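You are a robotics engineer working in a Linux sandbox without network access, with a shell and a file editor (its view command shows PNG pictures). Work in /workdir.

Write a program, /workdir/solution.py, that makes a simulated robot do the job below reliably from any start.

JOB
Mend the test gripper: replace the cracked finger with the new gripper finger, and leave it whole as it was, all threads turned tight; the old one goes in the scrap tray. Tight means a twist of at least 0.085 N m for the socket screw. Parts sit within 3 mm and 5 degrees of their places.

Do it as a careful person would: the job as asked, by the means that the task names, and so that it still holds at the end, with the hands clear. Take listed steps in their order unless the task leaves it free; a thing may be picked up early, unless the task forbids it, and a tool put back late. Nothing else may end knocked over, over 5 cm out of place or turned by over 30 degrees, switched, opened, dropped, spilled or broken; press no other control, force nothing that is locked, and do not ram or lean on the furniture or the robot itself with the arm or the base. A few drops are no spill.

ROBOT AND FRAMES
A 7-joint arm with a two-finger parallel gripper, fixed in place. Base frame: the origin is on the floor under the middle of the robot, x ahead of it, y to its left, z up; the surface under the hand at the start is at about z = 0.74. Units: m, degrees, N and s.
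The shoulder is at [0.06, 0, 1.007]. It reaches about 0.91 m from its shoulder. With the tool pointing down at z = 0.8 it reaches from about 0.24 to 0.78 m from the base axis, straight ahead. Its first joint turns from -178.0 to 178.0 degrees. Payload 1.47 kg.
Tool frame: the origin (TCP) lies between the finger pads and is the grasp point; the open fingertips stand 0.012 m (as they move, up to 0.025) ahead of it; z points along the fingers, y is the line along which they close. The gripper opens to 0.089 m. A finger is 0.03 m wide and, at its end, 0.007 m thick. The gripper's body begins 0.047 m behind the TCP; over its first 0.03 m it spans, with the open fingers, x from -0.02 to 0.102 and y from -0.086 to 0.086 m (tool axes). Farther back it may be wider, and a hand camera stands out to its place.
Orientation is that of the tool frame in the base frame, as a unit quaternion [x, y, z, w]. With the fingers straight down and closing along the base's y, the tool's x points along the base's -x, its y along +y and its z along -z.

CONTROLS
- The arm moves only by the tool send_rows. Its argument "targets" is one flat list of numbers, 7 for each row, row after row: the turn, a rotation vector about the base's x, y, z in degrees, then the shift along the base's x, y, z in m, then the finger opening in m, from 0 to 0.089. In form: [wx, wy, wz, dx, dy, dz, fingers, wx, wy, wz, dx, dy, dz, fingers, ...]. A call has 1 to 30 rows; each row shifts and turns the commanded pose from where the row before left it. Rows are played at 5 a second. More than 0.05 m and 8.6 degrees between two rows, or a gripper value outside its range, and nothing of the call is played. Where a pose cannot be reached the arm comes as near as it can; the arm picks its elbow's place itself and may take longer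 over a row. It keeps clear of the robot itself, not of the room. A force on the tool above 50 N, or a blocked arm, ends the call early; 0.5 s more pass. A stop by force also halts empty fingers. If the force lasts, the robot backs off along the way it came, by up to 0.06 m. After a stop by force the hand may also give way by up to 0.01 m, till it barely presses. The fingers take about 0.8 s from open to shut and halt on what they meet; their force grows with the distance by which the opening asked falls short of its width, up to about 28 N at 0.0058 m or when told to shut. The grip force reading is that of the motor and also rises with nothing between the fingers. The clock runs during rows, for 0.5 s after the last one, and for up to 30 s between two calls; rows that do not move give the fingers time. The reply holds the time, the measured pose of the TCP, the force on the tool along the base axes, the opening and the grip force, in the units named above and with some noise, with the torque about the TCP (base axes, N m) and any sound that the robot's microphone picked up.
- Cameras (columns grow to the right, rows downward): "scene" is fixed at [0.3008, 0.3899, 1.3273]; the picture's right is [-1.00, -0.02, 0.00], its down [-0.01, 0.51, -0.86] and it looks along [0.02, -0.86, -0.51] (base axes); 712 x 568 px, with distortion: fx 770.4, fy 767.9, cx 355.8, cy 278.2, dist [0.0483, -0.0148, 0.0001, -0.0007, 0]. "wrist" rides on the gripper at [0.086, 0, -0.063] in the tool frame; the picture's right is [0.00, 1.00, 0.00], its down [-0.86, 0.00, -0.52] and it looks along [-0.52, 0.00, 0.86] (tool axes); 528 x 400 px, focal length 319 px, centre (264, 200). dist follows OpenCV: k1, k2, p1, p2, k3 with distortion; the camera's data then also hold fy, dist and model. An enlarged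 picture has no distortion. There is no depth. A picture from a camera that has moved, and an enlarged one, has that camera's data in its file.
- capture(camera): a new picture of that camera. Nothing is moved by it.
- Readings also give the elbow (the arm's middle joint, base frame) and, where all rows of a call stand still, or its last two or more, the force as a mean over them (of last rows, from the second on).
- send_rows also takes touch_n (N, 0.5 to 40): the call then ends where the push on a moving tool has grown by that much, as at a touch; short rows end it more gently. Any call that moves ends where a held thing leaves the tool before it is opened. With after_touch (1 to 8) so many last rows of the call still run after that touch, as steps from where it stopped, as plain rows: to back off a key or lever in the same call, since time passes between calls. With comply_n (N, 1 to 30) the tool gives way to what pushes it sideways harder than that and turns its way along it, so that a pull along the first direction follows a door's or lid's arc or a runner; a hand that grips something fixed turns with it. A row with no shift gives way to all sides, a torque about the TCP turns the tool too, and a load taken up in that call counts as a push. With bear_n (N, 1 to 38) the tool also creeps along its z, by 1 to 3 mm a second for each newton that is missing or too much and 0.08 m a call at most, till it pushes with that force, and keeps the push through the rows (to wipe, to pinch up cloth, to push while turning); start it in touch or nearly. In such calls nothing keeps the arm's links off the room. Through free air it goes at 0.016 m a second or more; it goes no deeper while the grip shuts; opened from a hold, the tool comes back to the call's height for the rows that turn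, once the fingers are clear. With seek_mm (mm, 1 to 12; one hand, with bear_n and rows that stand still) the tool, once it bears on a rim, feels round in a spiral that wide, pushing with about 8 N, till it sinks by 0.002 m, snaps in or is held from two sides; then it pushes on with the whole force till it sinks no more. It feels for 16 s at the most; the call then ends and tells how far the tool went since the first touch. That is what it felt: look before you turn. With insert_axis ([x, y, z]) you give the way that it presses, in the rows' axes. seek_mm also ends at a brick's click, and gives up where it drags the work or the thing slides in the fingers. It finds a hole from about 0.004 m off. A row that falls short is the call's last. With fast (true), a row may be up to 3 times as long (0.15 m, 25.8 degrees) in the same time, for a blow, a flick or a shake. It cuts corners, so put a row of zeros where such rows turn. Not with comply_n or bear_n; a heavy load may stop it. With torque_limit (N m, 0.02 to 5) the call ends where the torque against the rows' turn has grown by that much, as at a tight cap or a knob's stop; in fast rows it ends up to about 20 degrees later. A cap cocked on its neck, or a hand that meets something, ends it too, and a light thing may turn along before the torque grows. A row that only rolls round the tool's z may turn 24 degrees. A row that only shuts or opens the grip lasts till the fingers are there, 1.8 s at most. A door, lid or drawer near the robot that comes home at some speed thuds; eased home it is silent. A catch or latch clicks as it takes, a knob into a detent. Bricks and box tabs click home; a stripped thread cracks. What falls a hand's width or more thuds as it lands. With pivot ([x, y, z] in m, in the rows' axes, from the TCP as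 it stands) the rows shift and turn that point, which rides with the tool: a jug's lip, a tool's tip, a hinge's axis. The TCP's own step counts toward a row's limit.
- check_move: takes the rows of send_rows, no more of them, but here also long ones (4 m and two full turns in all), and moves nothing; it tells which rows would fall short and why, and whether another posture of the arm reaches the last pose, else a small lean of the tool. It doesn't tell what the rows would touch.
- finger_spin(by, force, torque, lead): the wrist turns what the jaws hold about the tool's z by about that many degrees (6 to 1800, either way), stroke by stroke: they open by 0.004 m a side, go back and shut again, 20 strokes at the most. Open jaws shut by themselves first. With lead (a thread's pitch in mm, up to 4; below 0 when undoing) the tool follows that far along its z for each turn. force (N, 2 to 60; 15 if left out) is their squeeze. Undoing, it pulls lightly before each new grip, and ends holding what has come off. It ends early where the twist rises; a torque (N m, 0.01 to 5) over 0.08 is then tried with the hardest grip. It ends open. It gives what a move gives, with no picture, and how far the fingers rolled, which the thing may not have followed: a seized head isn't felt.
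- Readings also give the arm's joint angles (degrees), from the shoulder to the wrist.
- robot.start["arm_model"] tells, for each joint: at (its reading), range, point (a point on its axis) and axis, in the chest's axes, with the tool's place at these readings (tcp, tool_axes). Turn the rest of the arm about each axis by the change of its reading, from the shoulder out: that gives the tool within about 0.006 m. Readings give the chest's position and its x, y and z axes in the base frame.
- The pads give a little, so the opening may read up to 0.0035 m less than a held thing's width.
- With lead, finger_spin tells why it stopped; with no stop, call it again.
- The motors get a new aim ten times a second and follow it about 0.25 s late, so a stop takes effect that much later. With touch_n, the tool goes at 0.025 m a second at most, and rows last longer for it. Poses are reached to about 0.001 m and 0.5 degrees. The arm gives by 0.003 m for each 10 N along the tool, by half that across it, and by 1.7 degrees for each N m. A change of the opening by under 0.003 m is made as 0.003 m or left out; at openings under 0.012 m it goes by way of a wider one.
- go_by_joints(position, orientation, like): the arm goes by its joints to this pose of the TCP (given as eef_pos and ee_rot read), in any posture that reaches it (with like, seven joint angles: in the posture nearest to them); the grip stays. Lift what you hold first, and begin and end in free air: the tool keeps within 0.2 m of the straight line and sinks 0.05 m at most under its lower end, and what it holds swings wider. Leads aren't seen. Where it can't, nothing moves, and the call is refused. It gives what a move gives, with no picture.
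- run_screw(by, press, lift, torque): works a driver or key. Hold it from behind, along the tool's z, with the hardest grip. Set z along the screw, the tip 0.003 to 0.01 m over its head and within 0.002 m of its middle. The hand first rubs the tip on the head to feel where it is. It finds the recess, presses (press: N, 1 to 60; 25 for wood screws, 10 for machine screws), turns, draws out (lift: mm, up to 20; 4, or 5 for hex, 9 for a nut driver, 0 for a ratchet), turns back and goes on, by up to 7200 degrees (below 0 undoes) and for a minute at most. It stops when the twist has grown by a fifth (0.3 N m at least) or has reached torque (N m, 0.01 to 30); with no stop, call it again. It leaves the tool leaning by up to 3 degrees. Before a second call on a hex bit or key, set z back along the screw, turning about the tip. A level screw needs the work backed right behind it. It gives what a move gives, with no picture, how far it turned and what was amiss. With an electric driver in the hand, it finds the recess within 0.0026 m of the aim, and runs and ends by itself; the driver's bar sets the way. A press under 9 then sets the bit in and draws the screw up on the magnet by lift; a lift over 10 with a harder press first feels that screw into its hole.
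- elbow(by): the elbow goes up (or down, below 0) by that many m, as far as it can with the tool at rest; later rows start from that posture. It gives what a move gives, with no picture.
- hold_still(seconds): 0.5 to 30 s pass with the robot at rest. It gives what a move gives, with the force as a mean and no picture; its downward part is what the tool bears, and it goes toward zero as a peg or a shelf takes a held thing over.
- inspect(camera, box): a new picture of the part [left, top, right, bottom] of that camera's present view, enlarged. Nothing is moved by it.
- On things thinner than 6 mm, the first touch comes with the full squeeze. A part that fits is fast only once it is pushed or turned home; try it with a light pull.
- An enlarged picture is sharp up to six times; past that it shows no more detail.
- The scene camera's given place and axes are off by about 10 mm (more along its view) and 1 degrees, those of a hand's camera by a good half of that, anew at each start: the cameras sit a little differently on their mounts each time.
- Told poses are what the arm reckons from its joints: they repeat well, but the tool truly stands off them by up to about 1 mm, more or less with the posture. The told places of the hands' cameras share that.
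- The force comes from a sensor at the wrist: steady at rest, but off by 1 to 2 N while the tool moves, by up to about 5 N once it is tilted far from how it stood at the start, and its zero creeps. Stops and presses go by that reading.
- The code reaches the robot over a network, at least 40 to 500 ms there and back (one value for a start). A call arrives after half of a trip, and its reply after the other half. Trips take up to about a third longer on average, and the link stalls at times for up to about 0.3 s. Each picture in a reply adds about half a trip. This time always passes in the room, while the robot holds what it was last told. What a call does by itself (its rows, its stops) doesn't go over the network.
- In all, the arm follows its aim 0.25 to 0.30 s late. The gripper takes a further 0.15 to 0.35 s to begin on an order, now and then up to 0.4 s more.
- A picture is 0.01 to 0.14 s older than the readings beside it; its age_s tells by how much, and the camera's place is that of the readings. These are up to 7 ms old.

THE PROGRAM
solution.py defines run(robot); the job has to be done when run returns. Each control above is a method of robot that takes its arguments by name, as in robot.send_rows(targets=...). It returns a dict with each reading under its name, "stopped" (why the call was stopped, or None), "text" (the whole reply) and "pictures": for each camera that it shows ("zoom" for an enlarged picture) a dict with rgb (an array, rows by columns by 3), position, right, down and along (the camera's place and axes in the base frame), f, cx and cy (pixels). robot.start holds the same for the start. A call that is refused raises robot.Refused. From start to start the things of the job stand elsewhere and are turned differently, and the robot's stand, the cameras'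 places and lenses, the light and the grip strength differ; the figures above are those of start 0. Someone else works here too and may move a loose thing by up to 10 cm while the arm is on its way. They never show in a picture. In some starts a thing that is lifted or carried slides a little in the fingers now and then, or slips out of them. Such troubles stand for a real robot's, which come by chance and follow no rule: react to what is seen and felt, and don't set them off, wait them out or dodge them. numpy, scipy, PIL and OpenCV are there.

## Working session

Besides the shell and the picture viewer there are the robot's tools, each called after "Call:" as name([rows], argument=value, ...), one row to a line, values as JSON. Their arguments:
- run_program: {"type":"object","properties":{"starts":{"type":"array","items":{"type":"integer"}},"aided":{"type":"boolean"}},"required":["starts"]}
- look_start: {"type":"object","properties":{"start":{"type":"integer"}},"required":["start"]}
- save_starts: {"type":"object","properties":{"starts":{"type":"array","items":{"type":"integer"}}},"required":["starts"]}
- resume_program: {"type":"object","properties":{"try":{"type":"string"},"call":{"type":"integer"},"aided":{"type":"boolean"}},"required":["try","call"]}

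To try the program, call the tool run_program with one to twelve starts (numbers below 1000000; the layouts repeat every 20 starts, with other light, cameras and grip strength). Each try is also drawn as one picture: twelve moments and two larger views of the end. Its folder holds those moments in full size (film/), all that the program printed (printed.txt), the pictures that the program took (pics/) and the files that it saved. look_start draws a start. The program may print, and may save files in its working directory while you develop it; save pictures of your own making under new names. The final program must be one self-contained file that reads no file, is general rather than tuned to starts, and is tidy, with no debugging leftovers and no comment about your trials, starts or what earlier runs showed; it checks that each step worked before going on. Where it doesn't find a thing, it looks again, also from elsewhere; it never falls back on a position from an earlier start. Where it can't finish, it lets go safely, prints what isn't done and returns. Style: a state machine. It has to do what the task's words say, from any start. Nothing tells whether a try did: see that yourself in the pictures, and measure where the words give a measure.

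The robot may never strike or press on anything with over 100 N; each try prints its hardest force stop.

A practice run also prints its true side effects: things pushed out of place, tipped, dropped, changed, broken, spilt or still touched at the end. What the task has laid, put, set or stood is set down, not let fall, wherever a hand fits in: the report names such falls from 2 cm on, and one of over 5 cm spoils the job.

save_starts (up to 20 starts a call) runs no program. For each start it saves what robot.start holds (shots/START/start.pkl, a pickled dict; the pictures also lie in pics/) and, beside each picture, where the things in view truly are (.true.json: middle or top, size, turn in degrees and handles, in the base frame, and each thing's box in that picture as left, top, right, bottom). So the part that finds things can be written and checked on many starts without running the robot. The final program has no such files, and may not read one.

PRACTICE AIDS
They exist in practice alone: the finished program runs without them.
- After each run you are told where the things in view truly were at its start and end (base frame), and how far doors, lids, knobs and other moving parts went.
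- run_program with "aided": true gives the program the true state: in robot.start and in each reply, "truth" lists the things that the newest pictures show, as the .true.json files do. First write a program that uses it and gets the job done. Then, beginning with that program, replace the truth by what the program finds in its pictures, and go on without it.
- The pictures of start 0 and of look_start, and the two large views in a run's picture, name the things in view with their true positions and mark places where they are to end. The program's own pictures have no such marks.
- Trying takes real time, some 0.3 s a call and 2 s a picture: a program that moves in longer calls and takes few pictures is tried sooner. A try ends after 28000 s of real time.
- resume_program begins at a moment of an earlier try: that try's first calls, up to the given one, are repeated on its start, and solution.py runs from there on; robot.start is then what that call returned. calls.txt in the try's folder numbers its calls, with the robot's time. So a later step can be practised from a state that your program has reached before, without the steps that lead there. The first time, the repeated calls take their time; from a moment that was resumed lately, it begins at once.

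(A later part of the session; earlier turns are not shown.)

```bash
cd /workdir; ls; ls runs | tail -30; wc -l src/*.py; cat dev/build.sh; cat dev/tail.py
```

```text
__pycache__
dev
pics
runs
shots
solution.py
src
start0
015_start1
015_start10
015_start11
015_start2
015_start3
015_start4
015_start5
015_start6
015_start7
015_start9
016_start0
016_start1
016_start15
016_start17
016_start19
016_start2
016_start4
016_start5
016_start6
016_start9
017_start1
017_start15
017_start17
017_start19
017_start2
017_start26
017_start4
017_start5
017_start6
017_start9
   60 src/a_head.py
  128 src/b_base.py
   52 src/c_cal.py
  164 src/d_fit.py
  122 src/e_shapes.py
   69 src/f_find.py
  195 src/g_arm.py
  426 src/h_place.py
   82 src/h_zgrips.py
  152 src/i_key.py
  503 src/j_job.py
 1953 total
#!/bin/bash
# build.sh [final]
cd /workdir
python3 - "$1" <<'P'
import glob,sys
s='\n\n'.join(open(f).read().strip('\n')+'\n' for f in sorted(glob.glob('src/*.py')))
if sys.argv[1]!='final': s+=open('dev/tail.py').read()
open('solution.py','w').write(s); compile(s,'solution.py','exec'); print(len(s.split('\n')),'lines')
P


# ================================================================ dev only
import json, pickle, traceback
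DEV = dict(n=0, tag='', T={}, looks=[], fits=[], t=0.0)
NOTE = open('notes.txt', 'w')
def note(*a):
    NOTE.write(f"[{DEV['n']} t{DEV['t']:.0f}] " + ' '.join(str(x) for x in a) + '\n'); NOTE.flush()
def mm(v): return np.round(np.asarray(v) * 1000, 1).tolist()
class Logged:
    def __init__(s, robot):
        s._r = robot; s.start = robot.start; s.Refused = robot.Refused; s.f = open('log.jsonl', 'w')
    def __getattr__(s, name):
        fn = getattr(s._r, name)
        def call(**k):
            r = fn(**k); DEV['n'] += 1; DEV['t'] = r.get('t', DEV['t']); T = {}
            for t in r.get('truth', []) or []: T.setdefault(t['name'], []).append(t)
            DEV['T'].update(T); DEV['last'] = r
            d = {a: b for a, b in r.items() if a != 'pictures'}
            s.f.write(json.dumps({'n': DEV['n'], 'tag': DEV['tag'], 'call': name, 'args': k, 'reply': d}, default=lambda x: np.asarray(x).tolist()) + '\n'); s.f.flush()
            for l in r.get('text', '').split('\n'):
                if 'heard' in l: note('  ', l[:80])
            return r
        return call
_look = Eye.look
def look(self, at=None, width=None):
    v = _look(self, at, width); v.n = DEV['n']; p = list(DEV['last']['pictures'].values())[0]
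    DEV['looks'].append(dict(n=v.n, tag=DEV['tag'], cam={k: x for k, x in p.items() if k != 'rgb'}, cal=self.error.copy(), tool=(self.arm.pose.p, self.arm.pose.R), gap=self.arm.gap, truth=DEV['last'].get('truth'),
                             hold=(JOB.held.name, JOB.hold.p, JOB.hold.R) if JOB.held else None, frame=(JOB.frame.p, JOB.frame.R) if JOB.frame else None))
    return v
Eye.look = look
_fit = fit_shape
def fit_shape(views, parts, *a):
    pose, share = _fit(views, parts, *a)
    if not DEV.get('quiet'): keep(views, parts, pose, share)
    return pose, share
def keep(views, parts, pose, share):
    DEV['fits'].append(dict(n=DEV['n'], tag=DEV['tag'], share=share, pose=(pose.p, pose.R), px=[(v.n, np.concatenate([v.project(pose(p[v.shows(pose(p))])) for _, p, _ in outline(v, pose, parts)] + [np.zeros((0, 2))]).astype(np.float16)) for v in views]))
    DEV['share'] = share
_best = fit_best
def fit_best(views, parts, *a):
    DEV['quiet'] = True; pose, share = _best(views, parts, *a); DEV['quiet'] = False
    keep(views, parts, pose, share); return pose, share
_free = fit_freely
def fit_freely(views, parts, *a):
    DEV['quiet'] = True; pose, share = _free(views, parts, *a); DEV['quiet'] = False
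    keep(views, parts, pose, share); return pose, share
_search = search
def search(views, marks, *a, **k):
    pose, score = _search(views, marks, *a, **k); DEV['score'] = score
    if DEV['tag'] != 'check_thing' and len(views) > 1 or marks is GRIPPER_MARKS: note('  search', marks[0][0], round(score, 2))
    return pose, score
_mount = fit_mount
def fit_mount(*a):
    r = _mount(*a); note('  cal', mm(r[0]), 'worst', mm(r[2]), 'z', mm(r[1].p[2])); return r
def spy(cls, name, after=None):
    fn = getattr(cls, name)
    def call(self, *a, **k):
        r = fn(self, *a, **k)
        try: note('  ', name, after(self, r, *a) if after else '')
        except Exception as e: note('  ', name, 'spy failed', repr(e))
        return r
    setattr(cls, name, call)
def state(name):
    fn = getattr(Job, name)
    def call(self):
        DEV['tag'] = name
        if name != 'plan': note(name.upper())
        try: return fn(self)
        except Exception as e: note('!!', type(e).__name__, e, f"q{DEV.get('share', 0):.2f} s{DEV.get('score', 0):.2f}"); raise
    call.__name__ = name; setattr(Job, name, call)
lean = lambda R: np.round(np.degrees(R[:2, 2]), 1).tolist()
def true_hold(job):
    n = {'the hex key': 'hex key', 'the new finger': 'gripper finger', 'the cracked finger': 'cracked finger'}.get(job.held.name, 'socket screw')
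    if n not in DEV['T']: return ''
    c = min((np.array(t['centre']) for t in DEV['T'][n]), key=lambda c: np.linalg.norm(c - job.arm.pose.p))
    return f'true centre {mm(job.arm.pose.local(c))}'
def true_of(job, thing):
    n = {'the hex key': 'hex key', 'the new finger': 'gripper finger', 'the cracked finger': 'cracked finger'}.get(thing.name, 'socket screw')
    mid = thing.pose((thing.corners.min(0) + thing.corners.max(0)) / 2)
    if n not in DEV['T']: return f'mid {mm(job.frame.local(mid))}'
    t = min(DEV['T'][n], key=lambda t: np.linalg.norm(t['centre'] - mid))
    return f"mid {mm(job.frame.local(mid))} true {mm(job.frame.local(t['centre']))} tilt {t.get('tilt')}"
spy(Workplace, 'fit_held', lambda s, r, *a: f"{mm(r.p)} was {mm(s.hold.p)} lean {lean(r.R)} q{DEV['share']:.2f} {true_hold(s)}")
spy(Driver, 'aim', lambda s, r, *a: f"{mm(s.work.frame.local(s.top))} q{DEV['share']:.2f}")
spy(Workplace, 'probe', lambda s, r, *a: mm(r))
spy(Workplace, 'gauge_key', lambda s, r, *a: mm(s.hold.p))
spy(Workplace, 'take', lambda s, r, t, *a: f"{t.name} hold {mm(s.hold.p)} {lean(s.hold.R)} pitch {np.degrees(np.arccos(-s.arm.pose.R[2, 2])):.0f} {true_hold(s)}")
spy(Workplace, 'spot', lambda s, r, t: f"{t.name} {mm(s.frame.local(r[0](t.fall.middle)))} y{wrap(r[0].yaw - s.frame.yaw):.0f} n{len(r)}")
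spy(Workplace, 'locate', lambda s, r, t: f"{t.name} {true_of(s, t)} up {np.round(t.pose.R[2], 2).tolist()} y{wrap(t.pose.yaw - s.frame.yaw):.1f} q{DEV['share']:.2f}")
spy(Workplace, 'lay', lambda s, r, p, *a: f"{mm(s.frame.local(p.p))} y{wrap(p.yaw - s.frame.yaw):.0f}")
for n in ('key_place', 'old_place', 'new_place', 'screw_place'): spy(Job, n, lambda s, r, *a: r)
spy(Workplace, 'confirm', lambda s, r, t, *a: f"{t.name} {mm(s.frame.local(t.pose.p))} y{wrap(t.pose.yaw - s.frame.yaw):.1f} q{DEV['share']:.2f}")
spy(Workplace, 'find', lambda s, r, t, *a: f"{t.name} {mm(s.frame.local(t.pose.p))} y{wrap(t.pose.yaw - s.frame.yaw):.1f} q{[round(f['share'], 2) for f in DEV['fits'][-2:]]}")
spy(Job, 'measure_screws', lambda s, r: f"{[mm(s.frame.local(s.screws[x].pose.p) - [x, 0, 0.023]) for x in r]}  yaw {s.frame.yaw:.2f}")
spy(Workplace, 'see_standing_key', lambda s, r, *a: f"lean {lean(r.R)} s{DEV['score']:.2f} q{DEV['share']:.2f} true tilt {DEV['T'].get('hex key', [{}])[0].get('tilt')}")
spy(Driver, 'swing', lambda s, r, *a: f"{a[0]:.0f} stiff {r} tip {mm((s.work.held_pose().p - s.top) @ s.work.frame.R)} F{s.arm.force.tolist()}")
spy(Driver, 'stroke', lambda s, r, *a: f"stiff {r} turned {s.turned:.0f} tip {mm(s.work.held_pose().p - s.socket())} F{s.arm.force.tolist()} T{s.arm.torque[2]}")
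spy(Driver, 'do_up', lambda s, r: f"T{s.arm.torque[2]}")
for name in 'find_gripper calibrate survey plan take_key undo tighten unwind stow_key take_screw insert_screw take_old scrap_old turn_new take_new fit_new check_thing fetch_stray fetch_new empty_hand finish clear_hand'.split(): state(name)
def run(robot):
    global JOB
    JOB = Job(Logged(robot))
    try: JOB.run()
    except Exception: print(traceback.format_exc()[-330:])
    finally: pickle.dump({k: DEV[k] for k in ('looks', 'fits')}, open('meta.pkl', 'wb')); print('t', DEV['t'], 'calls', DEV['n'])
```

```bash
cd /workdir; cat src/a_head.py src/b_base.py src/g_arm.py
```

```text
"""Mends the test gripper: its cracked finger is swapped for the new one.

Both screws are undone with the hex key and moved over into the new finger, the cracked finger goes into the scrap
tray, the new one is laid in its channel, and the screws are turned tight. Lengths are in m, angles in degrees.
"""
from collections import Counter, namedtuple
from functools import cache, partial
from itertools import islice, product

import cv2
import numpy as np
from scipy.optimize import least_squares
from scipy.spatial import ConvexHull
from scipy.spatial.transform import Rotation

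BENCH = 0.74            # height of the bench top
BENCH_EDGE = -0.21      # how far the bench surely reaches in front of the test gripper's screws
CHANNEL = 0.028         # floor of the finger's channel, over the bench
TANG = 0.010            # thickness of a finger where the screws go through it
HOLES = (-0.013, 0.013)  # where they do, along the finger
FINGER_WIDTH = 0.020
SCREW_LENGTH, HEAD, HEAD_WIDTH, SHANK_WIDTH = 0.021, 0.006, 0.010, 0.006
SOCKET = 0.0037         # how deep the key goes into a screw
PITCH = 0.001
THREAD = 1800           # a screw's turn from seated to free
KEY_LENGTH = 0.093      # from the tip to the middle of the handle
HANDLE_LENGTH, HANDLE_WIDTH, HANDLE_HEIGHT, SHAFT_WIDTH = 0.056, 0.016, 0.018, 0.005
KEY_REST = 0.006        # the tip's height when the key stands in its block
BLOCK_TOP, KEY_HOLE = 0.032, 0.026
TIGHT = 0.2             # N m, well above the twist that is asked for
OPEN, SHUT = 0.089, 0.0
FINGERTIP = 0.025       # ahead of the TCP, with the hand nearly shut
PAD = 0.015             # half the width of a pad
PLAY, SNUG = 0.015, 0.007   # how much wider than a thing the hand opens for it: as a rule, and at the least
ROOM = 0.004            # the hand keeps this far from the sides of things
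HOVER = 0.011           # a held thing stays this far over things until it is lowered by feel
BACK_OFF = 0.003
WRIST_LIMIT = 170
WRIST_BACK, STRETCH = 0.269, 0.722   # the wrist lies this far behind the TCP, and this far from the shoulder at most
SEAT = BENCH + CHANNEL + TANG + HEAD    # top of a seated screw
FREE = THREAD / 360 * PITCH             # how much higher a free one stands


class Trouble(Exception):
    """A step did not go as planned."""


class Dropped(Trouble):
    """The thing in the hand is gone."""



def first(candidates, test):
    return next((candidate for candidate in candidates if test(candidate)), None)


def sure(choice):
    if choice is None:
        raise Trouble("the hand cannot get there")
    return choice

# ---------------------------------------------------------------- geometry

UP = np.array([0.0, 0.0, 1.0])


def unit(v):
    return np.asarray(v, float) / np.linalg.norm(v)


def turn(axis, degrees):
    """Rotation matrix about an axis."""
    return Rotation.from_rotvec(unit(axis) * degrees, degrees=True).as_matrix()


def turn_between(start, end):
    """Rotation vector, in degrees, from one orientation to another."""
    return Rotation.from_matrix(end @ start.T).as_rotvec(degrees=True)


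def heading(v):
    return float(np.degrees(np.arctan2(v[1], v[0])))


def wrap(degrees, period=360.0):
    return (degrees + period / 2) % period - period / 2


def tool_down(yaw, pitch=0.0):
    """Fingers down, tool x heading along yaw; a pitch above 0 swings the fingers towards that heading."""
    return turn(UP, yaw) @ np.diag([1.0, -1.0, -1.0]) @ turn([0, 1, 0], pitch)


class Pose:
    """A place p and an orientation R; called with points of its own frame, it gives them in the outer one."""

    def __init__(self, p, R):
        self.p, self.R = np.array(p, float), np.array(R, float)

    @classmethod
    def flat(cls, p, yaw):
        return cls(p, turn(UP, yaw))

    def __call__(self, *points):
        return np.asarray(points if len(points) == 3 else points[0], float) @ self.R.T + self.p

    def __mul__(self, inner):
        return Pose(self(inner.p), self.R @ inner.R)

    def inverse(self):
        return Pose(-self.p @ self.R, self.R.T)

    def local(self, points):
        return (np.asarray(points, float) - self.p) @ self.R

    def shifted(self, by):
        return Pose(self.p + by, self.R)

    def nudged(self, six):
        """Turned (radians) and shifted in its own axes."""
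        return self * Pose(six[3:6], Rotation.from_rotvec(six[:3]).as_matrix())

    @property
    def yaw(self):
        return heading(self.R[:, 0])


def holding(point, ahead, yaw, pitch=0.0):
    """The tool's pose that brings a point of the tool frame to a point of the room."""
    R = tool_down(yaw, pitch)
    return Pose(point - R @ ahead, R)


class View:
    """A picture with its camera."""

    def __init__(self, picture, mount_error=np.zeros(6)):
        self.rgb = np.ascontiguousarray(picture["rgb"]).astype(np.float32)
        self.f = float(picture["f"])
        self.centre = np.array([picture["cx"], picture["cy"]], float)
        axes = np.column_stack([picture["right"], picture["down"], picture["along"]])
        self.told = Pose(picture["position"], Rotation.from_matrix(axes).as_matrix())
        self.pose = self.told.nudged(mount_error)
        self.screens = []       # solids that hide what is behind them
        self.earlier = None     # an earlier view from the same place

    def project(self, points):
        q = self.pose.local(points)
        return q[..., :2] / np.maximum(q[..., 2:], 1e-3) * self.f + self.centre

    def ray(self, pixels):
        q = (np.asarray(pixels, float) - self.centre) / self.f
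        return np.concatenate([q, np.ones(q.shape[:-1] + (1,))], -1) @ self.pose.R.T

    def on_level(self, pixels, z):
        ray = self.ray(pixels)
        return self.pose.p + ray * (z - self.pose.p[2]) / ray[..., 2:]

    def shows(self, points):
        """Which points lie in the picture, and not behind a screen."""
        pixels = self.project(points)
        inside = np.all((pixels > 3) & (pixels < np.array(self.rgb.shape[1::-1]) - 4), axis=-1)
        for part in self.screens:
            inside &= ~part.hides(points, self.pose.p)
        return inside

    def sample(self, points, image=None):
        return sample(self.rgb if image is None else image, self.project(points))


def sample(image, pixels):
    """Values of an image at a two-dimensional array of pixels."""
    pixels = pixels.astype(np.float32)
    return cv2.remap(image, pixels[..., 0], pixels[..., 1], cv2.INTER_LINEAR, borderMode=cv2.BORDER_CONSTANT)


def level_grid(frame, half, step):
    """Points on a frame's xy plane, laid out as a picture: columns along its x, rows along its y."""
    x, y = (np.arange(-round(h / step), round(h / step) + 1) * step for h in half)
    return frame(np.stack(np.broadcast_arrays(x[None, :], y[:, None], 0.0), -1))


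def grey(rgb):
    return rgb @ np.float32([0.3, 0.5, 0.2])


def blur(image, sigma):
    return cv2.GaussianBlur(image, (0, 0), sigma)

# ---------------------------------------------------------------- the arm and its camera

class Arm:
    """Moves the tool. Raises when a move ends in a way that was not asked for."""

    def __init__(self, robot):
        self.robot, start, model = robot, robot.start, robot.start["arm_model"]
        chest = Pose(start["chest position"], np.transpose(start["chest axes"]))
        self.joints = list(zip(chest(np.array(model["point"])), np.array(model["axis"]) @ chest.R.T, model["at"]))
        self.limits, self.shoulder = np.transpose(model["range"]), np.array([*self.joints[0][0][:2], self.joints[1][0][2]])
        self.home = chest * Pose(model["tcp"], Rotation.from_matrix(np.transpose(model["tool_axes"])).as_matrix())
        self.opening = min(OPEN, start["finger_gap"])
        self.held_width = None
        self.gearing = 1.0      # the tool's turn for each degree of the wrist; the elbow makes up the rest
        self.note(start)

    def note(self, reply, aim=None):
        """Takes in a reply. Rows start from the commanded pose, so that is kept track of beside the measured one."""
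        self.pose = Pose(reply["eef_pos"], Rotation.from_quat(reply["ee_rot"]).as_matrix())
        self.force, self.torque = np.array(reply["ft_force"]), np.array(reply["wrist_torque"])
        self.gap, self.elbow = reply["finger_gap"], np.array(reply["elbow"])
        self.upper_arm, self.wrist = reply["joint angles"][2], reply["joint angles"][6]
        if aim is None or np.linalg.norm(aim.p - self.pose.p) > 0.0015:
            self.aim = self.pose
        else:
            halfway = Rotation.from_rotvec(turn_between(aim.R, self.pose.R) / 2, degrees=True).as_matrix()
            self.aim = Pose((aim.p + self.pose.p) / 2, halfway @ aim.R)

    def play(self, steps, **options):
        """Plays steps of (turn, shift); tells whether a stop that was asked for ended them."""
        if len(steps) > 30:
            return self.play(steps[:30], **options) or self.play(steps[30:], **options)
        targets = [float(value) for spin, shift in steps for value in (*spin, *shift, self.opening)]
        reply, aim = self.robot.send_rows(targets=targets, **options), self.aim
        for spin, shift in steps:
            aim = Pose(aim.p + shift, Rotation.from_rotvec(spin, degrees=True).as_matrix() @ aim.R)
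        stop = reply["stopped"] or ""
        self.note(reply, None if stop or "bear_n" in options else aim)
        if self.held_width and ("left the tool" in stop or self.gap < self.held_width - 0.0035):
            raise Dropped("it slipped out of the fingers")
        if "out of reach" in reply["text"]:
            raise Trouble("a pose was out of reach")
        if stop and "asked" not in stop:
            raise Trouble(stop)
        return bool(stop)

    def bearing(self, point):
        return heading(np.asarray(point) - self.shoulder)

    def within_reach(self, pose):
        """A pose, drawn in towards the robot if the arm is too short for it."""
        wrist = pose(0, 0, -WRIST_BACK) - self.shoulder
        outward, beyond = unit(wrist * [1, 1, 0]), np.hypot(*wrist[:2]) - np.sqrt(STRETCH ** 2 - wrist[2] ** 2)
        if beyond < -0.04:
            return pose
        nearer = (pose.shifted(-by * outward) for by in max(0.0, beyond) + np.arange(0, 0.05, 0.004))
        return first(nearer, lambda pose: self.posture(pose.shifted(0.002 * outward)) is not None) or pose

    def path(self, start, goal, step):
        """Poses along a straight line, one for each row; the wrist turns the way that keeps it in its range."""
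        swing = wrap(goal.yaw - start.yaw)
        if abs(swing) > 8:
            before, after = self.bearing(start.p), self.bearing(goal.p)
            wound = self.wrist if start is self.aim else 0
            swing = wrap(after - before) - wrap(after - goal.yaw) + wound + wrap(before - start.yaw - wound)
        lean = turn(UP, -start.yaw) @ start.R
        tilt = turn_between(lean, turn(UP, -goal.yaw) @ goal.R)
        rows = max(np.linalg.norm(goal.p - start.p) / step, np.hypot(swing, np.linalg.norm(tilt)) / 7.5, 1)
        poses = [Pose(start.p + share * (goal.p - start.p), turn(UP, start.yaw + share * swing)
                      @ Rotation.from_rotvec(share * tilt, degrees=True).as_matrix() @ lean)
                 for share in np.linspace(0, 1, int(np.ceil(rows)) + 1)]
        return [self.within_reach(pose) for pose in poses]

    def move(self, *goals, step=0.03, touch=None):
        """Goes straight from pose to pose; with touch (N), tells whether it met something on the way."""
        poses = [self.aim]
        for goal in goals:
            poses += self.path(poses[-1], goal, step)[1:]
        steps = [(turn_between(a.R, b.R), b.p - a.p) for a, b in zip(poses, poses[1:])]
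        return self.play(steps, **({"touch_n": touch} if touch else {}))

    def shift(self, by, step=0.02, touch=None):
        return self.move(self.aim.shifted(by), step=step, touch=touch)

    def probe(self, aside, down):
        """Steps aside, goes down to a touch, and backs off it."""
        rows, still = int(down / 0.003) + 1, np.zeros(3)
        steps = [(still, aside)] + [(still, -down / rows * UP)] * rows + [(still, BACK_OFF * UP)]
        return self.play(steps, touch_n=3, after_touch=1)

    def settle(self, goal, point=(0, 0, 0)):
        """Goes to a pose nearby, bringing a point of the tool frame as exactly as the joints' steps allow."""
        self.move(goal, step=0.02)
        for _ in range(4):
            miss = (goal(point) - self.pose(point)) * [1, 1, 0]
            if np.linalg.norm(miss) < 0.0005:
                break
            self.shift(0.7 * miss)

    def twist(self, degrees, per_row, **options):
        """Turns about the vertical, anticlockwise from above; rows over 8 degrees need an upright tool."""
        rows, wrist = int(np.ceil(abs(degrees) / per_row)) or 1, self.wrist
        axis = UP if per_row <= 8 else -self.aim.R[:, 2]
        stopped = self.play([(axis * degrees / rows, np.zeros(3))] * rows, **options)
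        if abs(self.wrist - wrist) > 140 and not stopped:
            self.gearing = float(np.clip(abs(degrees / (self.wrist - wrist)), 1, 1.08))
        return stopped

    def wrist_room(self, sense):
        """How far the tool can still turn, anticlockwise (+1) or clockwise (-1)."""
        return (WRIST_LIMIT + sense * self.wrist) * self.gearing

    def grip(self, width):
        """Shuts the hand; tells whether it then holds something of that width."""
        self.opening = SHUT
        self.play([(np.zeros(3), np.zeros(3))])
        self.held_width = width if -0.003 < self.gap - width < 0.002 else None
        return self.held_width is not None

    def open(self, opening):
        self.opening, self.held_width = opening, None
        if abs(self.gap - opening) > 0.003:
            self.play([(np.zeros(3), np.zeros(3))])

    def raise_elbow(self):
        """Brings the elbow back up if it has wandered to the side; the tool stays."""
        side = unit(np.cross(UP, self.pose(0, 0, -WRIST_BACK) - self.shoulder))
        if abs((self.elbow - self.shoulder) @ side) > 0.05:
            self.note(self.robot.elbow(by=0.3))

    def unwind(self, goal):
        """Goes to a pose high over the bench, ending with the elbow up and the forearm untwisted."""
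        self.play([(np.zeros(3), (goal.p - self.aim.p) / 20)] * 20)
        bearing = self.bearing(goal.p)
        like = [bearing, 0.0, 0.0, 105.0, 0.0, 75.0, wrap(bearing - goal.yaw)]
        self.note(self.robot.go_by_joints(position=goal.p.tolist(), like=like,
                                          orientation=Rotation.from_matrix(goal.R).as_quat().tolist()))

    def posture(self, goal):
        """Joint angles that reach a pose with the elbow up, or None."""
        bearing = self.bearing(goal.p)
        angles = np.array([bearing, 10, 0, 115, 0, 55, wrap(bearing - goal.yaw)])
        ease = np.array([1, 1, 0.1, 1, 1, 1, 1])
        for _ in range(25):
            link, axes = Pose(np.zeros(3), np.eye(3)), []
            for (point, axis, zero), angle in zip(self.joints, angles):
                axes.append((link(point), link.R @ axis))
                swing = turn(axis, angle - zero)
                link = link * Pose(point - swing @ point, swing)
            tool = link * self.home
            miss = np.r_[goal.p - tool.p, 0.3 * np.radians(turn_between(tool.R, goal.R))]
            if np.linalg.norm(miss) < 0.0005:
                return angles
            slopes = np.column_stack([np.r_[np.cross(axis, tool.p - point), 0.3 * axis] for point, axis in axes]) * ease
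            change = np.degrees(slopes.T @ np.linalg.solve(slopes @ slopes.T + 1e-4 * np.eye(6), miss)) * ease
            angles = np.clip(angles + change * min(1, 25 / np.abs(change).max()), *self.limits)
        return None

    def reaches(self, *goals):
        """Whether the poses can be taken with some reach to spare and the wrist well away from lying straight."""
        for goal in goals:
            angles = self.posture(goal.shifted(turn(UP, self.bearing(goal.p)) @ [0.006, 0, 0]))
            if angles is None or angles[5] < 10 or abs(angles[4]) > 75 or abs(angles[6]) > WRIST_LIMIT - 1:
                return False
        return True


class Eye:
    """The hand's camera."""

    def __init__(self, robot, arm):
        self.robot, self.arm = robot, arm
        self.whole = View(robot.start["pictures"]["wrist"])
        self.mount = arm.pose.inverse() * self.whole.told
        self.error = np.zeros(6)

    @property
    def pose(self):
        return (self.arm.pose * self.mount).nudged(self.error)

    def look(self, at=None, width=None):
        """A new view: the whole picture, or an enlarged one that spans `width` at a point."""
        if at is None:
            picture = self.robot.capture(camera="wrist")["pictures"]["wrist"]
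        else:
            self.whole.pose = self.pose
            full = np.array(self.whole.rgb.shape[1::-1])
            size = full * np.clip(width / self.whole.pose.local(at)[2] * self.whole.f / full[0], 1 / 6, 0.95)
            corner = np.clip(self.whole.project(at) - size / 2, 0, full - size)
            frame = [int(value) for value in (*corner, *(corner + size))]
            picture = self.robot.inspect(camera="wrist", box=frame)["pictures"]["zoom"]
        view = View(picture, self.error)
        view.screens = [Part(None, self.arm.pose(corners)) for corners in hand_shape(self.arm.gap)[:6]]
        return view
```

```bash
cd /workdir; cat src/j_job.py
```

```text
# ---------------------------------------------------------------- the job

# Where the lettering is in the tool frame, and the tool's heading (from straight out) and pitch.
CALIBRATION_VIEWS = (((0.04, 0, 0.12), 0, 10), ((0.04, 0.06, 0.12), 0, 10), ((0.04, -0.06, 0.12), 0, 10),
                     ((0, 0, 0.11), 85, 25), ((0, 0, 0.10), 85, 0), ((0, 0, 0.05), 0, 0),
                     ((0, 0, 0.09), -85, 0), ((0.04, 0.02, 0.11), -85, 25))
FINGER_SLIDES = list(product((-0.003, 0, 0.003), (0, 0.004, 0.008), (0, -6, 6)))


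class Job(Workplace):
    """The state machine. Each state is a method that returns the next one; plan picks it from how things stand."""

    def run(self):
        state, troubles = self.find_gripper, Counter()
        for _ in range(400):
            name = state.__name__
            try:
                state = state()
                troubles[name] = 0
            except (Trouble, self.robot.Refused) as trouble:
                print(f"{name}: {trouble}")
                if isinstance(trouble, Dropped):
                    self.note_drop()
                troubles[name] += 1
                state = None if troubles[name] > 9 else self.plan if self.old.pose else state
            if state is None:
                break
        self.clear_hand()
        print("\n".join(f"not done: {what}" for what in self.left_to_do()) or "done")

    def note_drop(self):
        thing = self.held
        thing.lose(self.held_pose().p)
        if thing.fall is SCREW_FALL:
            thing.place = "slipped"
        self.held = self.arm.held_width = None

    def plan(self):
        if self.held is self.key:
            if self.arm.held_width != HANDLE_WIDTH:
                return self.stow_key
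            if self.screws_that_are("seated", "started"):
                return self.undo if self.screws_that_are("seated") else self.tighten
            return self.stow_key
        if self.held:
            return {self.old: self.scrap_old, self.new: self.fit_new}.get(self.held, self.insert_screw)
        if self.first_that_is("slipped"):
            return self.empty_hand
        if abs(self.arm.upper_arm) > 70:
            return self.unwind
        if self.first_that_is("unknown"):
            return self.check_thing
        if self.first_that_is("astray"):
            return self.fetch_new if self.first_that_is("astray") is self.new else self.fetch_stray
        if self.new.place == "bench" and not self.handy(self.fitting(FINGER_WIDTH + PLAY, self.new), self.new.pose):
            return self.turn_new
        if self.screws_that_are("seated", "started"):
            return self.take_key
        if self.screws_that_are("free"):
            return self.take_screw
        if self.old.place == "channel":
            return self.take_old
        return self.take_new if self.new.place == "bench" else self.finish

    def first_that_is(self, place):
        return first(self.things, lambda thing: thing.place == place)

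    def left_to_do(self):
        goals = [(self.old, "tray", "is not in the scrap tray"), (self.new, "channel", "is not fitted"),
                 *((screw, "tight", "is not tight in the new finger") for screw in self.screws.values()),
                 (self.key, "block", "is not back in its block")]
        return [f"{thing.name} {words}" for thing, place, words in goals if thing.place != place]

    @property
    def seat(self):
        """A finger's pose in the channel."""
        return self.frame.shifted(CHANNEL * UP)

    def unwind(self):
        high = Pose(self.frame(-0.03, -0.03, 0.25), tool_down(self.frame.yaw))
        self.spread(OPEN)
        self.arm.shift(max(0.0, high.p[2] - self.arm.pose.p[2]) * UP + (high.p - self.arm.pose.p) * [0.4, 0.4, 0])
        self.arm.unwind(high)
        return self.plan

    # ---- getting to know the bench

    def find_gripper(self):
        scene = View(self.robot.capture(camera="scene")["pictures"]["scene"])
        rough, score = search([scene], GRIPPER_MARKS, [0.3, 0], 0.8, 0.012)
        if score < 0.35:
            self.arm.unwind(Pose(turn(UP, 25) @ self.arm.pose.p, tool_down(self.arm.bearing(self.arm.pose.p) + 25)))
            raise Trouble("the test gripper is not to be seen")
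        self.arm.unwind(Pose(rough(-0.05, 0, 0.34), tool_down(rough.yaw)))
        self.arm.move(Pose(rough(-0.05, 0, 0.31), tool_down(rough.yaw, 28)))
        self.gripper.pose, score = search([self.look()], GRIPPER_MARKS, rough.p, 0.15, 0.006)
        if score < 0.45:
            raise Trouble("the test gripper is not where it seemed")
        self.backdrop.pose = self.frame
        return self.calibrate

    def calibrate(self):
        """Works out how the hand's camera sits, from views of the lettering on the test gripper."""
        lettering, views = Pose(self.frame(0.052, 0.034, 0.052), self.frame.R), []
        for ahead, yaw, pitch in CALIBRATION_VIEWS:
            self.travel(holding(lettering.p, ahead, self.arm.bearing(lettering.p) + yaw, pitch))
            views.append(self.look())
        self.eye.error, lettering, misfit = fit_mount(views, lettering)
        self.gripper.pose = Pose.flat(lettering(-0.052, -0.034, 0) * [1, 1, 0] + BENCH * UP, self.frame.yaw)
        if misfit > 0.0008:
            raise Trouble("the views of the lettering do not agree")
        return self.survey

    def survey(self):
        self.earlier = views = self.overview()
        plate, share = self.fit_flat(views, self.gripper.shape, self.frame, 0.005)
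        if share < 0.4:
            raise Trouble("the test gripper's plate cannot be made out")
        self.gripper.pose = Pose(self.frame.p, plate.R)
        for thing in (self.tray, self.block, self.new):
            self.find(thing, views)
        sightings = [[along_sight(eye, tip, SEAT - SCREW_LENGTH).p for eye, tip in sights]
                     for sights in self.sight_screws().values()]
        from_each_side = np.mean(sightings, 0)
        middle = from_each_side.mean(0)
        self.eye.error[3:] += (middle - from_each_side[-1]) @ self.eye.pose.R
        self.gripper.pose = Pose([*middle[:2], BENCH], self.frame.R)
        self.old.pose = self.seat
        for x, screw in self.screws.items():
            screw.pose = Pose(self.frame(x, 0, SEAT - SCREW_LENGTH - BENCH), self.frame.R)
        return self.plan

    def sight_screws(self):
        """Looks at the screws in the test gripper from two sides; gives for each its (camera, tip) from either."""
        middle = self.frame(0, 0, SEAT - BENCH)
        sights = {x: [] for x in self.screws_that_are("seated", "free", "started", "tight")}
        for side in sorted((-90, 90), key=lambda side: side * self.arm.wrist):
            self.travel(holding(middle, (0, 0, 0.13), self.frame.yaw + side))
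            view = self.look(middle, 0.06)
            for x in sights:
                screw, guess = self.screws[x], Pose(self.frame(x, 0, SEAT - SCREW_LENGTH - BENCH + FREE / 2), self.frame.R)
                places = [lambda d, hop=hop: guess.shifted([*(d + hop), 0]) for hop in product((-0.003, 0, 0.003), repeat=2)]
                tip, share = fit_best([view], screw_shape()[:1], places, 2, 0.002)
                if share < 0.5:
                    if self.old.pose:
                        screw.lose()
                    raise Trouble(f"{screw.name} cannot be made out")
                sights[x].append((view.pose.p - (SCREW_LENGTH - HEAD / 2) * UP, tip))
        return sights

    def measure_screws(self):
        """Finds where the screws in the test gripper are; gives how far each stands above its seat."""
        rises = {}
        for x, sights in self.sight_screws().items():
            seated, free = (np.array([along_sight(*sight, SEAT - SCREW_LENGTH + z).p for sight in sights]) for z in (0, FREE))
            apart, closing = np.diff(seated, axis=0)[0], np.diff(free - seated, axis=0)[0]
            share = -apart @ closing / (closing @ closing)
            self.screws[x].pose = Pose(np.mean(seated + share * (free - seated), 0), self.frame.R)
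            rises[x] = share * FREE
        return rises

    # ---- the key

    def tipped(self, pose, hold, fits):
        """An upright pose of the key, tipped towards the robot by as little as lets a hold reach it, or None."""
        axis = turn(UP, self.arm.bearing(pose.p) - 90)[:, 0]
        return first((Pose(pose.p, turn(axis, tilt) @ pose.R) for tilt in range(0, 13, 2)), lambda pose: fits(pose * hold.inverse()))

    def stow_pose(self, hold):
        """An upright pose of the key in its block that a hold reaches, or None.

        Held by the handle, the key goes in as it stood; held by the shaft, as nearly so as the arm allows.
        """
        fits, rest = self.fitting(HANDLE_WIDTH + PLAY, self.key), self.key_at_rest()
        skews = [0] if abs(hold.R[1, 1]) > 0.7 else [0] + [side * skew for skew in range(15, 91, 15) for side in (1, -1)]

        def swing(pose):
            return abs(wrap((pose * hold.inverse()).yaw - self.arm.bearing(rest.p)) + self.arm.wrist)

        poses = [pose for skew in skews
                 for pose in sorted((Pose.flat(rest.p, rest.yaw + skew + flip) for flip in (0, 180)), key=swing)]
        return first(poses, lambda pose: all(self.tipped(pose.shifted(z * UP), hold, fits) for z in (0.002, 0.016, 0.037, 0.045))
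                     and first(handle_grips(pose, 0), lambda grip: fits(grip, grip.shifted(0.04 * UP))))

    def take_key(self):
        def grip():
            fits = self.fitting(HANDLE_WIDTH + PLAY, self.key)
            return sure(first(handle_grips(self.key.pose, self.frame.yaw), lambda pose: fits(pose, pose.shifted(0.05 * UP))))

        if self.screws_that_are("started"):
            self.measure_screws()
        self.spread(OPEN)
        self.travel(grip().shifted(0.05 * UP))
        self.confirm(self.block, (0, 0, BLOCK_TOP), 0.15)
        self.see_standing_key(self.key_at_rest().p, BLOCK_TOP - KEY_REST)
        self.take(self.key, grip(), HANDLE_WIDTH)
        self.arm.shift(self.key.pose.R[:, 2] * 0.036, step=0.01)
        return self.plan

    def undo(self):
        return self.drive(UNDO, "seated", "free")

    def tighten(self):
        return self.drive(DO_UP, "started", "tight")

    def drive(self, sense, before, after):
        driver = Driver(self, self.screws[self.screws_that_are(before)[0]], sense)
        driver.enter()
        driver.undo() if sense == UNDO else driver.do_up()
        driver.screw.place = after
        driver.withdraw()
        return self.plan

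    def stow_key(self):
        def over(height):
            return sure(self.tipped(rest.shifted(height * UP), self.hold, fits))

        depth, by_handle = BLOCK_TOP - KEY_REST, self.arm.held_width == HANDLE_WIDTH
        rest, fits = sure(self.stow_pose(self.hold)), self.fitting(HANDLE_WIDTH + PLAY, self.key)
        if by_handle:
            self.travel(self.tool_for(over(0.045).shifted(-0.016 * self.block.pose.R[:, 0])))
            self.confirm(self.block, (0, 0, BLOCK_TOP), 0.15)
            self.see_held_key()
            rest = Pose(self.key_at_rest().p, rest.R)
        mouth = over(depth + HOVER).shifted(-HOVER * UP)
        self.travel(self.tool_for(mouth.shifted(HOVER * UP)))
        if not self.sink(mouth, 0.007, 7 if by_handle else 19):
            self.arm.shift(0.012 * UP)
            if not by_handle:
                self.set_aside()
            raise Trouble("the key did not go into its block")
        aside = (self.held_pose().p - mouth.p) * [1, 1, 0]
        self.arm.move(*(self.tool_for(over(z).shifted(aside)) for z in (0.016, 0.002)), step=0.003, touch=5)
        self.release(rest)
        return self.plan

    # ---- the screws

    def take_screw(self):
        self.glance()
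        for x, rise in self.measure_screws().items():
            if rise < FREE * 0.3:
                self.screws[x].place = "seated"
                raise Trouble(f"{self.screws[x].name} is still in its thread")
        x = self.screws_that_are("free")[0]
        screw = self.screws[x]
        self.take(screw, screw_grip(self.seat, x).shifted((screw.pose.p - self.seat(x, 0, 0)) * [1, 1, 0]), HEAD_WIDTH)
        self.lift(0.016, "seated")
        return self.plan

    def hole_of(self, screw):
        return first(self.screws, lambda x: self.screws[x] is screw)

    def mouth_for(self, screw, hold):
        """The pose in which a screw enters its hole in the new finger from a hold, or None."""
        upright = hold.R[2, 2] < -0.999
        fits = self.fitting(HEAD_WIDTH, screw, *[self.new] * int(upright), room=ROOM / 2)
        ahead = self.new.pose.yaw - hold.inverse().yaw
        poses = [Pose.flat(self.new.pose(self.hole_of(screw), 0, TANG), ahead + skew)
                 for skew in ((0, 180) if upright else sorted(range(-180, 180, 15), key=abs))]
        return first(poses, lambda pose: fits(*(pose.shifted(z * UP) * hold.inverse() for z in (-0.007, 0.03))))

    def insert_screw(self):
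        screw, upright = self.held, self.hold.R[2, 2] < -0.999
        mouth = sure(self.mouth_for(screw, self.hold))
        aside = [self.tool_for(mouth.shifted(self.new.pose.R @ [-0.005, y, z])) for z in (0.024, 0.04) for y in (-0.025, 0.025)]
        self.travel(first(aside, self.fitting(HEAD_WIDTH)) or aside[-1])
        self.confirm(self.new, (-0.02, 0, TANG), 0.13)
        if upright:
            self.see_held_screw()
        mouth = sure(self.mouth_for(screw, self.hold))
        self.travel(self.tool_for(mouth.shifted((HOVER + 0.011) * UP)))
        if not self.sink(mouth, TANG, 7 if upright else 19):
            self.arm.shift(0.012 * UP)
            if not upright:
                self.set_aside()
            raise Trouble(f"{screw.name} did not go into the new finger")
        self.confirm(self.new, (-0.02, 0, TANG), 0.13, measure=False)
        self.release(mouth.shifted(-TANG * UP))
        return self.plan

    def see_held_screw(self):
        """Measures the held screw. One camera cannot tell a slide from an offset, but an offset can only be small."""
        view = self.eye.look(self.held_pose().p, 0.04)
        seen = self.fit_held([view], self.slid([(x, 0, 0) for x in (0, -0.003, 0.003)]), (0.05, 20), 0.003)
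        eye = self.arm.pose.local(view.pose.p)
        share = (np.clip(seen.p[0], self.hold.p[0] - 0.001, self.hold.p[0] + 0.001) - eye[0]) / (seen.p - eye)[0]
        self.hold = Pose((eye + share * (seen.p - eye)) * [1, 0, 1], self.hold.R)

    # ---- the fingers

    def take_old(self):
        self.glance()
        self.take(self.old, finger_grip(self.seat), FINGER_WIDTH)
        self.lift(0.015)
        return self.plan

    def tray_pose(self, hold):
        """A pose of the cracked finger in the tray that a hold reaches, or None."""
        fits = self.fitting(FINGER_WIDTH + PLAY, self.tray)
        yaw = self.frame.yaw + wrap(self.tray.pose.yaw - self.frame.yaw, 180)
        poses = [self.old.lying(self.tray.pose(0, 0, 0.003), yaw + flip, roll) for roll in (0, 90, 180, 270) for flip in (0, 180)]
        poses.sort(key=lambda pose: abs(wrap((pose * hold.inverse()).yaw - self.frame.yaw)))
        return first(poses, lambda pose: abs((pose * hold.inverse()).R[2, 1]) < 0.3
                     and fits(*(pose.shifted(z * UP) * hold.inverse() for z in (0, 0.05))))

    def scrap_old(self):
        self.travel(self.tool_for(sure(self.tray_pose(self.hold)).shifted(0.045 * UP)))
        self.confirm(self.tray, (0, 0, 0.02), 0.25)
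        self.lay(sure(self.tray_pose(self.hold)))
        return self.plan

    @staticmethod
    def handy(fits, finger):
        """Whether the new finger, lying so, can be given its screws and be picked up for fitting."""
        grips = [finger_grip(finger), finger_grip(finger).shifted(0.06 * UP), *(screw_grip(finger, x) for x in HOLES)]
        return standing(finger, 5) and fits(*grips)

    def turn_new(self):
        """Lays the new finger where it is handy."""
        grip, _, _ = sure(next(self.access(self.new)(finger_grips(self.new.pose)), None))
        self.travel(grip.shifted(0.05 * UP))
        self.confirm(self.new, (-0.03, 0, TANG), 0.17)
        self.lay_anew(self.new, finger_grips(self.new.pose), partial(self.handy, self.fitting(FINGER_WIDTH + PLAY, self.new)))
        return self.plan

    def take_new(self):
        self.glance()
        self.travel(finger_grip(self.new.pose).shifted(0.06 * UP))
        self.confirm(self.new, (-0.03, 0, TANG), 0.17)
        self.take(self.new, finger_grip(self.new.pose), FINGER_WIDTH)
        self.lift(0.015)
        return self.plan

    def fit_new(self):
        self.new.shape = finger_shape("blue", HOLES, hang=FREE)
        self.travel(self.tool_for(Pose(self.seat(-0.01, -0.05, 0.02), self.seat.R)))
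        views = [self.eye.look(), self.eye.look(self.held_pose().p, 0.09)]
        hold = self.fit_held(views, self.slid(FINGER_SLIDES), (0.05, 0.05), 0.003)
        if np.abs(hold(self.new.corners) - self.hold(self.new.corners)).max() > 0.0025:
            self.hold = Pose(hold.p * [1, 0, 1], hold.R)
        above = Pose(self.seat(-0.001, 0, 0), self.seat.R)
        self.travel(self.tool_for(above.shifted((FREE + HOVER) * UP)))
        self.settle(above.shifted((FREE + HOVER) * UP))
        self.arm.shift(-(FREE + HOVER + 0.006) * UP, step=0.003, touch=3)
        if self.held_pose().p[2] > self.seat.p[2] + 0.012:
            self.arm.shift(0.01 * UP)
            raise Trouble("the new finger did not go into its channel")
        self.press_home()
        return self.plan

    def press_home(self):
        """Works the held new finger down into its channel and up to the end stop, and lets go."""
        if self.held_pose().p[2] > self.seat.p[2] + 0.0015:
            wiggle = [(0, 1), (0, -1), (0, -1), (-1, 0), (0, 1), (0, 1), (0, -1), (1, 0), (0, 0)]
            self.arm.play([(np.zeros(3), self.seat.R[:, :2] @ step * 0.0006) for step in wiggle for _ in range(2)],
                          bear_n=5, insert_axis=[0, 0, -1])
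        self.arm.shift(0.003 * self.seat.R[:, 0], step=0.001, touch=3)
        self.new.shape = finger_shape("blue", self.screws_that_are("new finger"))
        self.release(self.seat)

    # ---- checking what has been set down, and fetching what has fallen

    def check_thing(self):
        """Finds a thing that has left the hand, and names its place."""
        thing = self.first_that_is("unknown")
        self.locate(thing)
        name_place = {self.key: self.key_place, self.old: self.old_place, self.new: self.new_place}
        thing.place = name_place.get(thing, self.screw_place)(thing)
        return self.plan

    def key_place(self, key):
        rest = self.key_at_rest()
        if standing(key.pose, 8) and np.linalg.norm(key.pose.p - rest.p) < 0.008 and abs(wrap(key.pose.yaw - rest.yaw, 180)) < 15:
            return "block"
        return "astray"

    def old_place(self, old):
        return "tray" if np.all(np.abs(self.tray.pose.local(old.pose(old.corners))) < (0.076, 0.051, 0.036)) else "astray"

    def new_place(self, new):
        """A finger that has been handled may have lost its screws, so those are checked next."""
        new.shape = finger_shape("blue")
        for x in self.screws_that_are("new finger"):
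            self.screws[x].pose = new.pose * Pose.flat([x, 0, 0], 0)
            self.screws[x].lose()
        if np.abs(new.pose(new.corners) - self.seat(new.corners)).max() < 0.0025 and standing(new.pose, 4):
            new.pose = self.seat
            return "channel"
        if standing(new.pose, 4) and new.pose.p[2] < BENCH + 0.0025:
            new.pose = Pose.flat([*new.pose.p[:2], BENCH], new.pose.yaw)
            return "bench"
        return "astray"

    def screw_place(self, screw):
        def inside(finger):
            head = finger.pose.local(screw.pose(0, 0, SCREW_LENGTH - HEAD / 2))
            return finger.pose.R[:, 2] @ screw.pose.R[:, 2] > 0.9 and np.hypot(head[0] - x, head[1]) < 0.003

        x = self.hole_of(screw)
        if self.old.place == "channel" and inside(self.old):
            return "free"
        if not inside(self.new):
            return "astray"
        if self.new.place == "channel":
            return "started"
        screw.pose, self.new.shape = None, finger_shape("blue", self.screws_that_are("new finger") + [x])
        return "new finger"

    def empty_hand(self):
        """A screw that has slipped may still lie on top of the shut pads, so they open close over a free spot."""
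        screw = self.first_that_is("slipped")
        way_up, fits = self.way_up(screw), self.fitting(HEAD_WIDTH + SNUG, screw)
        spots = self.free_spots(screw, way_up)
        spots.sort(key=lambda spot: not way_up(screw.lying(*spot[:2], -spot[2])))
        tool = sure(first((holding(point, (0, 0, FINGERTIP), yaw + side) for point, yaw, _ in spots for side in (90, -90)), fits))
        self.travel(tool.shifted(0.015 * UP))
        self.arm.shift(-0.02 * UP, step=0.003, touch=3)
        self.arm.shift(0.002 * UP)
        self.arm.open(HEAD_WIDTH + 0.003)
        self.robot.hold_still(seconds=1.0)
        self.arm.open(HEAD_WIDTH + SNUG)
        self.arm.shift(0.03 * UP)
        screw.lose(tool.p)
        return self.plan

    def way_up(self, thing):
        """Gives a function that finds for a stray thing's pose a grip from which it can go on to its place, or None."""
        grips, goal = {self.old: (finger_grips, self.tray_pose), self.key: (raising_key_grips, self.stow_pose)}.get(
            thing, (raising_screw_grips, partial(self.mouth_for, thing)))
        access = self.access(thing)
        return lambda pose: first(access(grips(pose)), lambda grip: goal(grip[0].inverse() * pose))

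    def fetch_new(self):
        """Presses the new finger home if it is nearly in its channel, else lays it on the bench, more nearly upright."""
        new, fits = self.new, self.fitting(FINGER_WIDTH + PLAY, self.new)
        if np.linalg.norm(new.pose.p - self.seat.p) < 0.007 and np.linalg.norm(turn_between(new.pose.R, self.seat.R)) < 15:
            self.take(new, finger_grip(self.seat).shifted(0.003 * UP), FINGER_WIDTH)
            self.press_home()
        elif standing(new.pose, 135):
            self.lay_anew(new, finger_grips(new.pose), partial(self.handy, fits))
        else:
            self.lay_anew(new, finger_grips(new.pose), lambda rest: standing(rest, 135) and fits(finger_grip(rest)))
        return self.plan

    def fetch_stray(self):
        """Picks up a thing that lies astray. If no grip on it is of use, it is first laid so that there is one."""
        thing = self.first_that_is("astray")
        if thing is not self.old and not standing(thing.pose, 45):
            thing.pose = levelled(thing.pose)
        way_up = self.way_up(thing)
        grip = way_up(thing.pose) if thing.fumbles < 2 else None
        if grip:
            self.take(thing, *grip)
            self.lift(0.015)
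        else:
            thing.pose = thing.pose if thing is self.old else levelled(thing.pose)
            grips = {self.old: finger_grips, self.key: moving_key_grips}.get(thing, moving_screw_grips)
            self.lay_anew(thing, grips(thing.pose), way_up)
        return self.plan

    def lay_anew(self, thing, grips, good):
        """Moves a thing to a free spot where it lies `good`. Each fumble passes over some of the grips."""
        grips, spots = list(self.access(thing)(grips)), self.free_spots(thing, good)
        skip = 3 * thing.fumbles % max(1, len(grips))
        for grip in grips[skip:] + grips[:skip]:
            poses = self.laying(thing, grip[0].inverse() * thing.pose, grip[1], spots)
            if poses:
                self.take(thing, *grip)
                self.lift(0.015)
                return self.lay(*poses)
        raise Trouble(f"the hand cannot get at {thing.name}")

    def set_aside(self):
        """Lays the held thing on a free spot."""
        self.lay(*sure(self.laying(self.held, self.hold, self.arm.held_width, self.free_spots(self.held))))

    # ---- the end

    def finish(self):
        for x, rise in self.measure_screws().items():
            if rise > 0.0012:
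                self.screws[x].place = "started"
                raise Trouble(f"{self.screws[x].name} is not down on its seat")

    def clear_hand(self):
        """Sets down whatever the hand still holds, and raises it."""
        try:
            if self.held:
                self.set_aside()
            self.arm.shift(0.03 * UP)
            if self.frame:
                self.travel(Pose(self.frame(-0.08, 0, 0.28), tool_down(self.frame.yaw)))
        except (Trouble, self.robot.Refused) as trouble:
            print(f"clear_hand: {trouble}")
            if self.held and not isinstance(trouble, Dropped):
                self.arm.shift(-0.2 * UP, step=0.005, touch=3)
                self.release(self.held_pose())


def run(robot):
    Job(robot).run()
```

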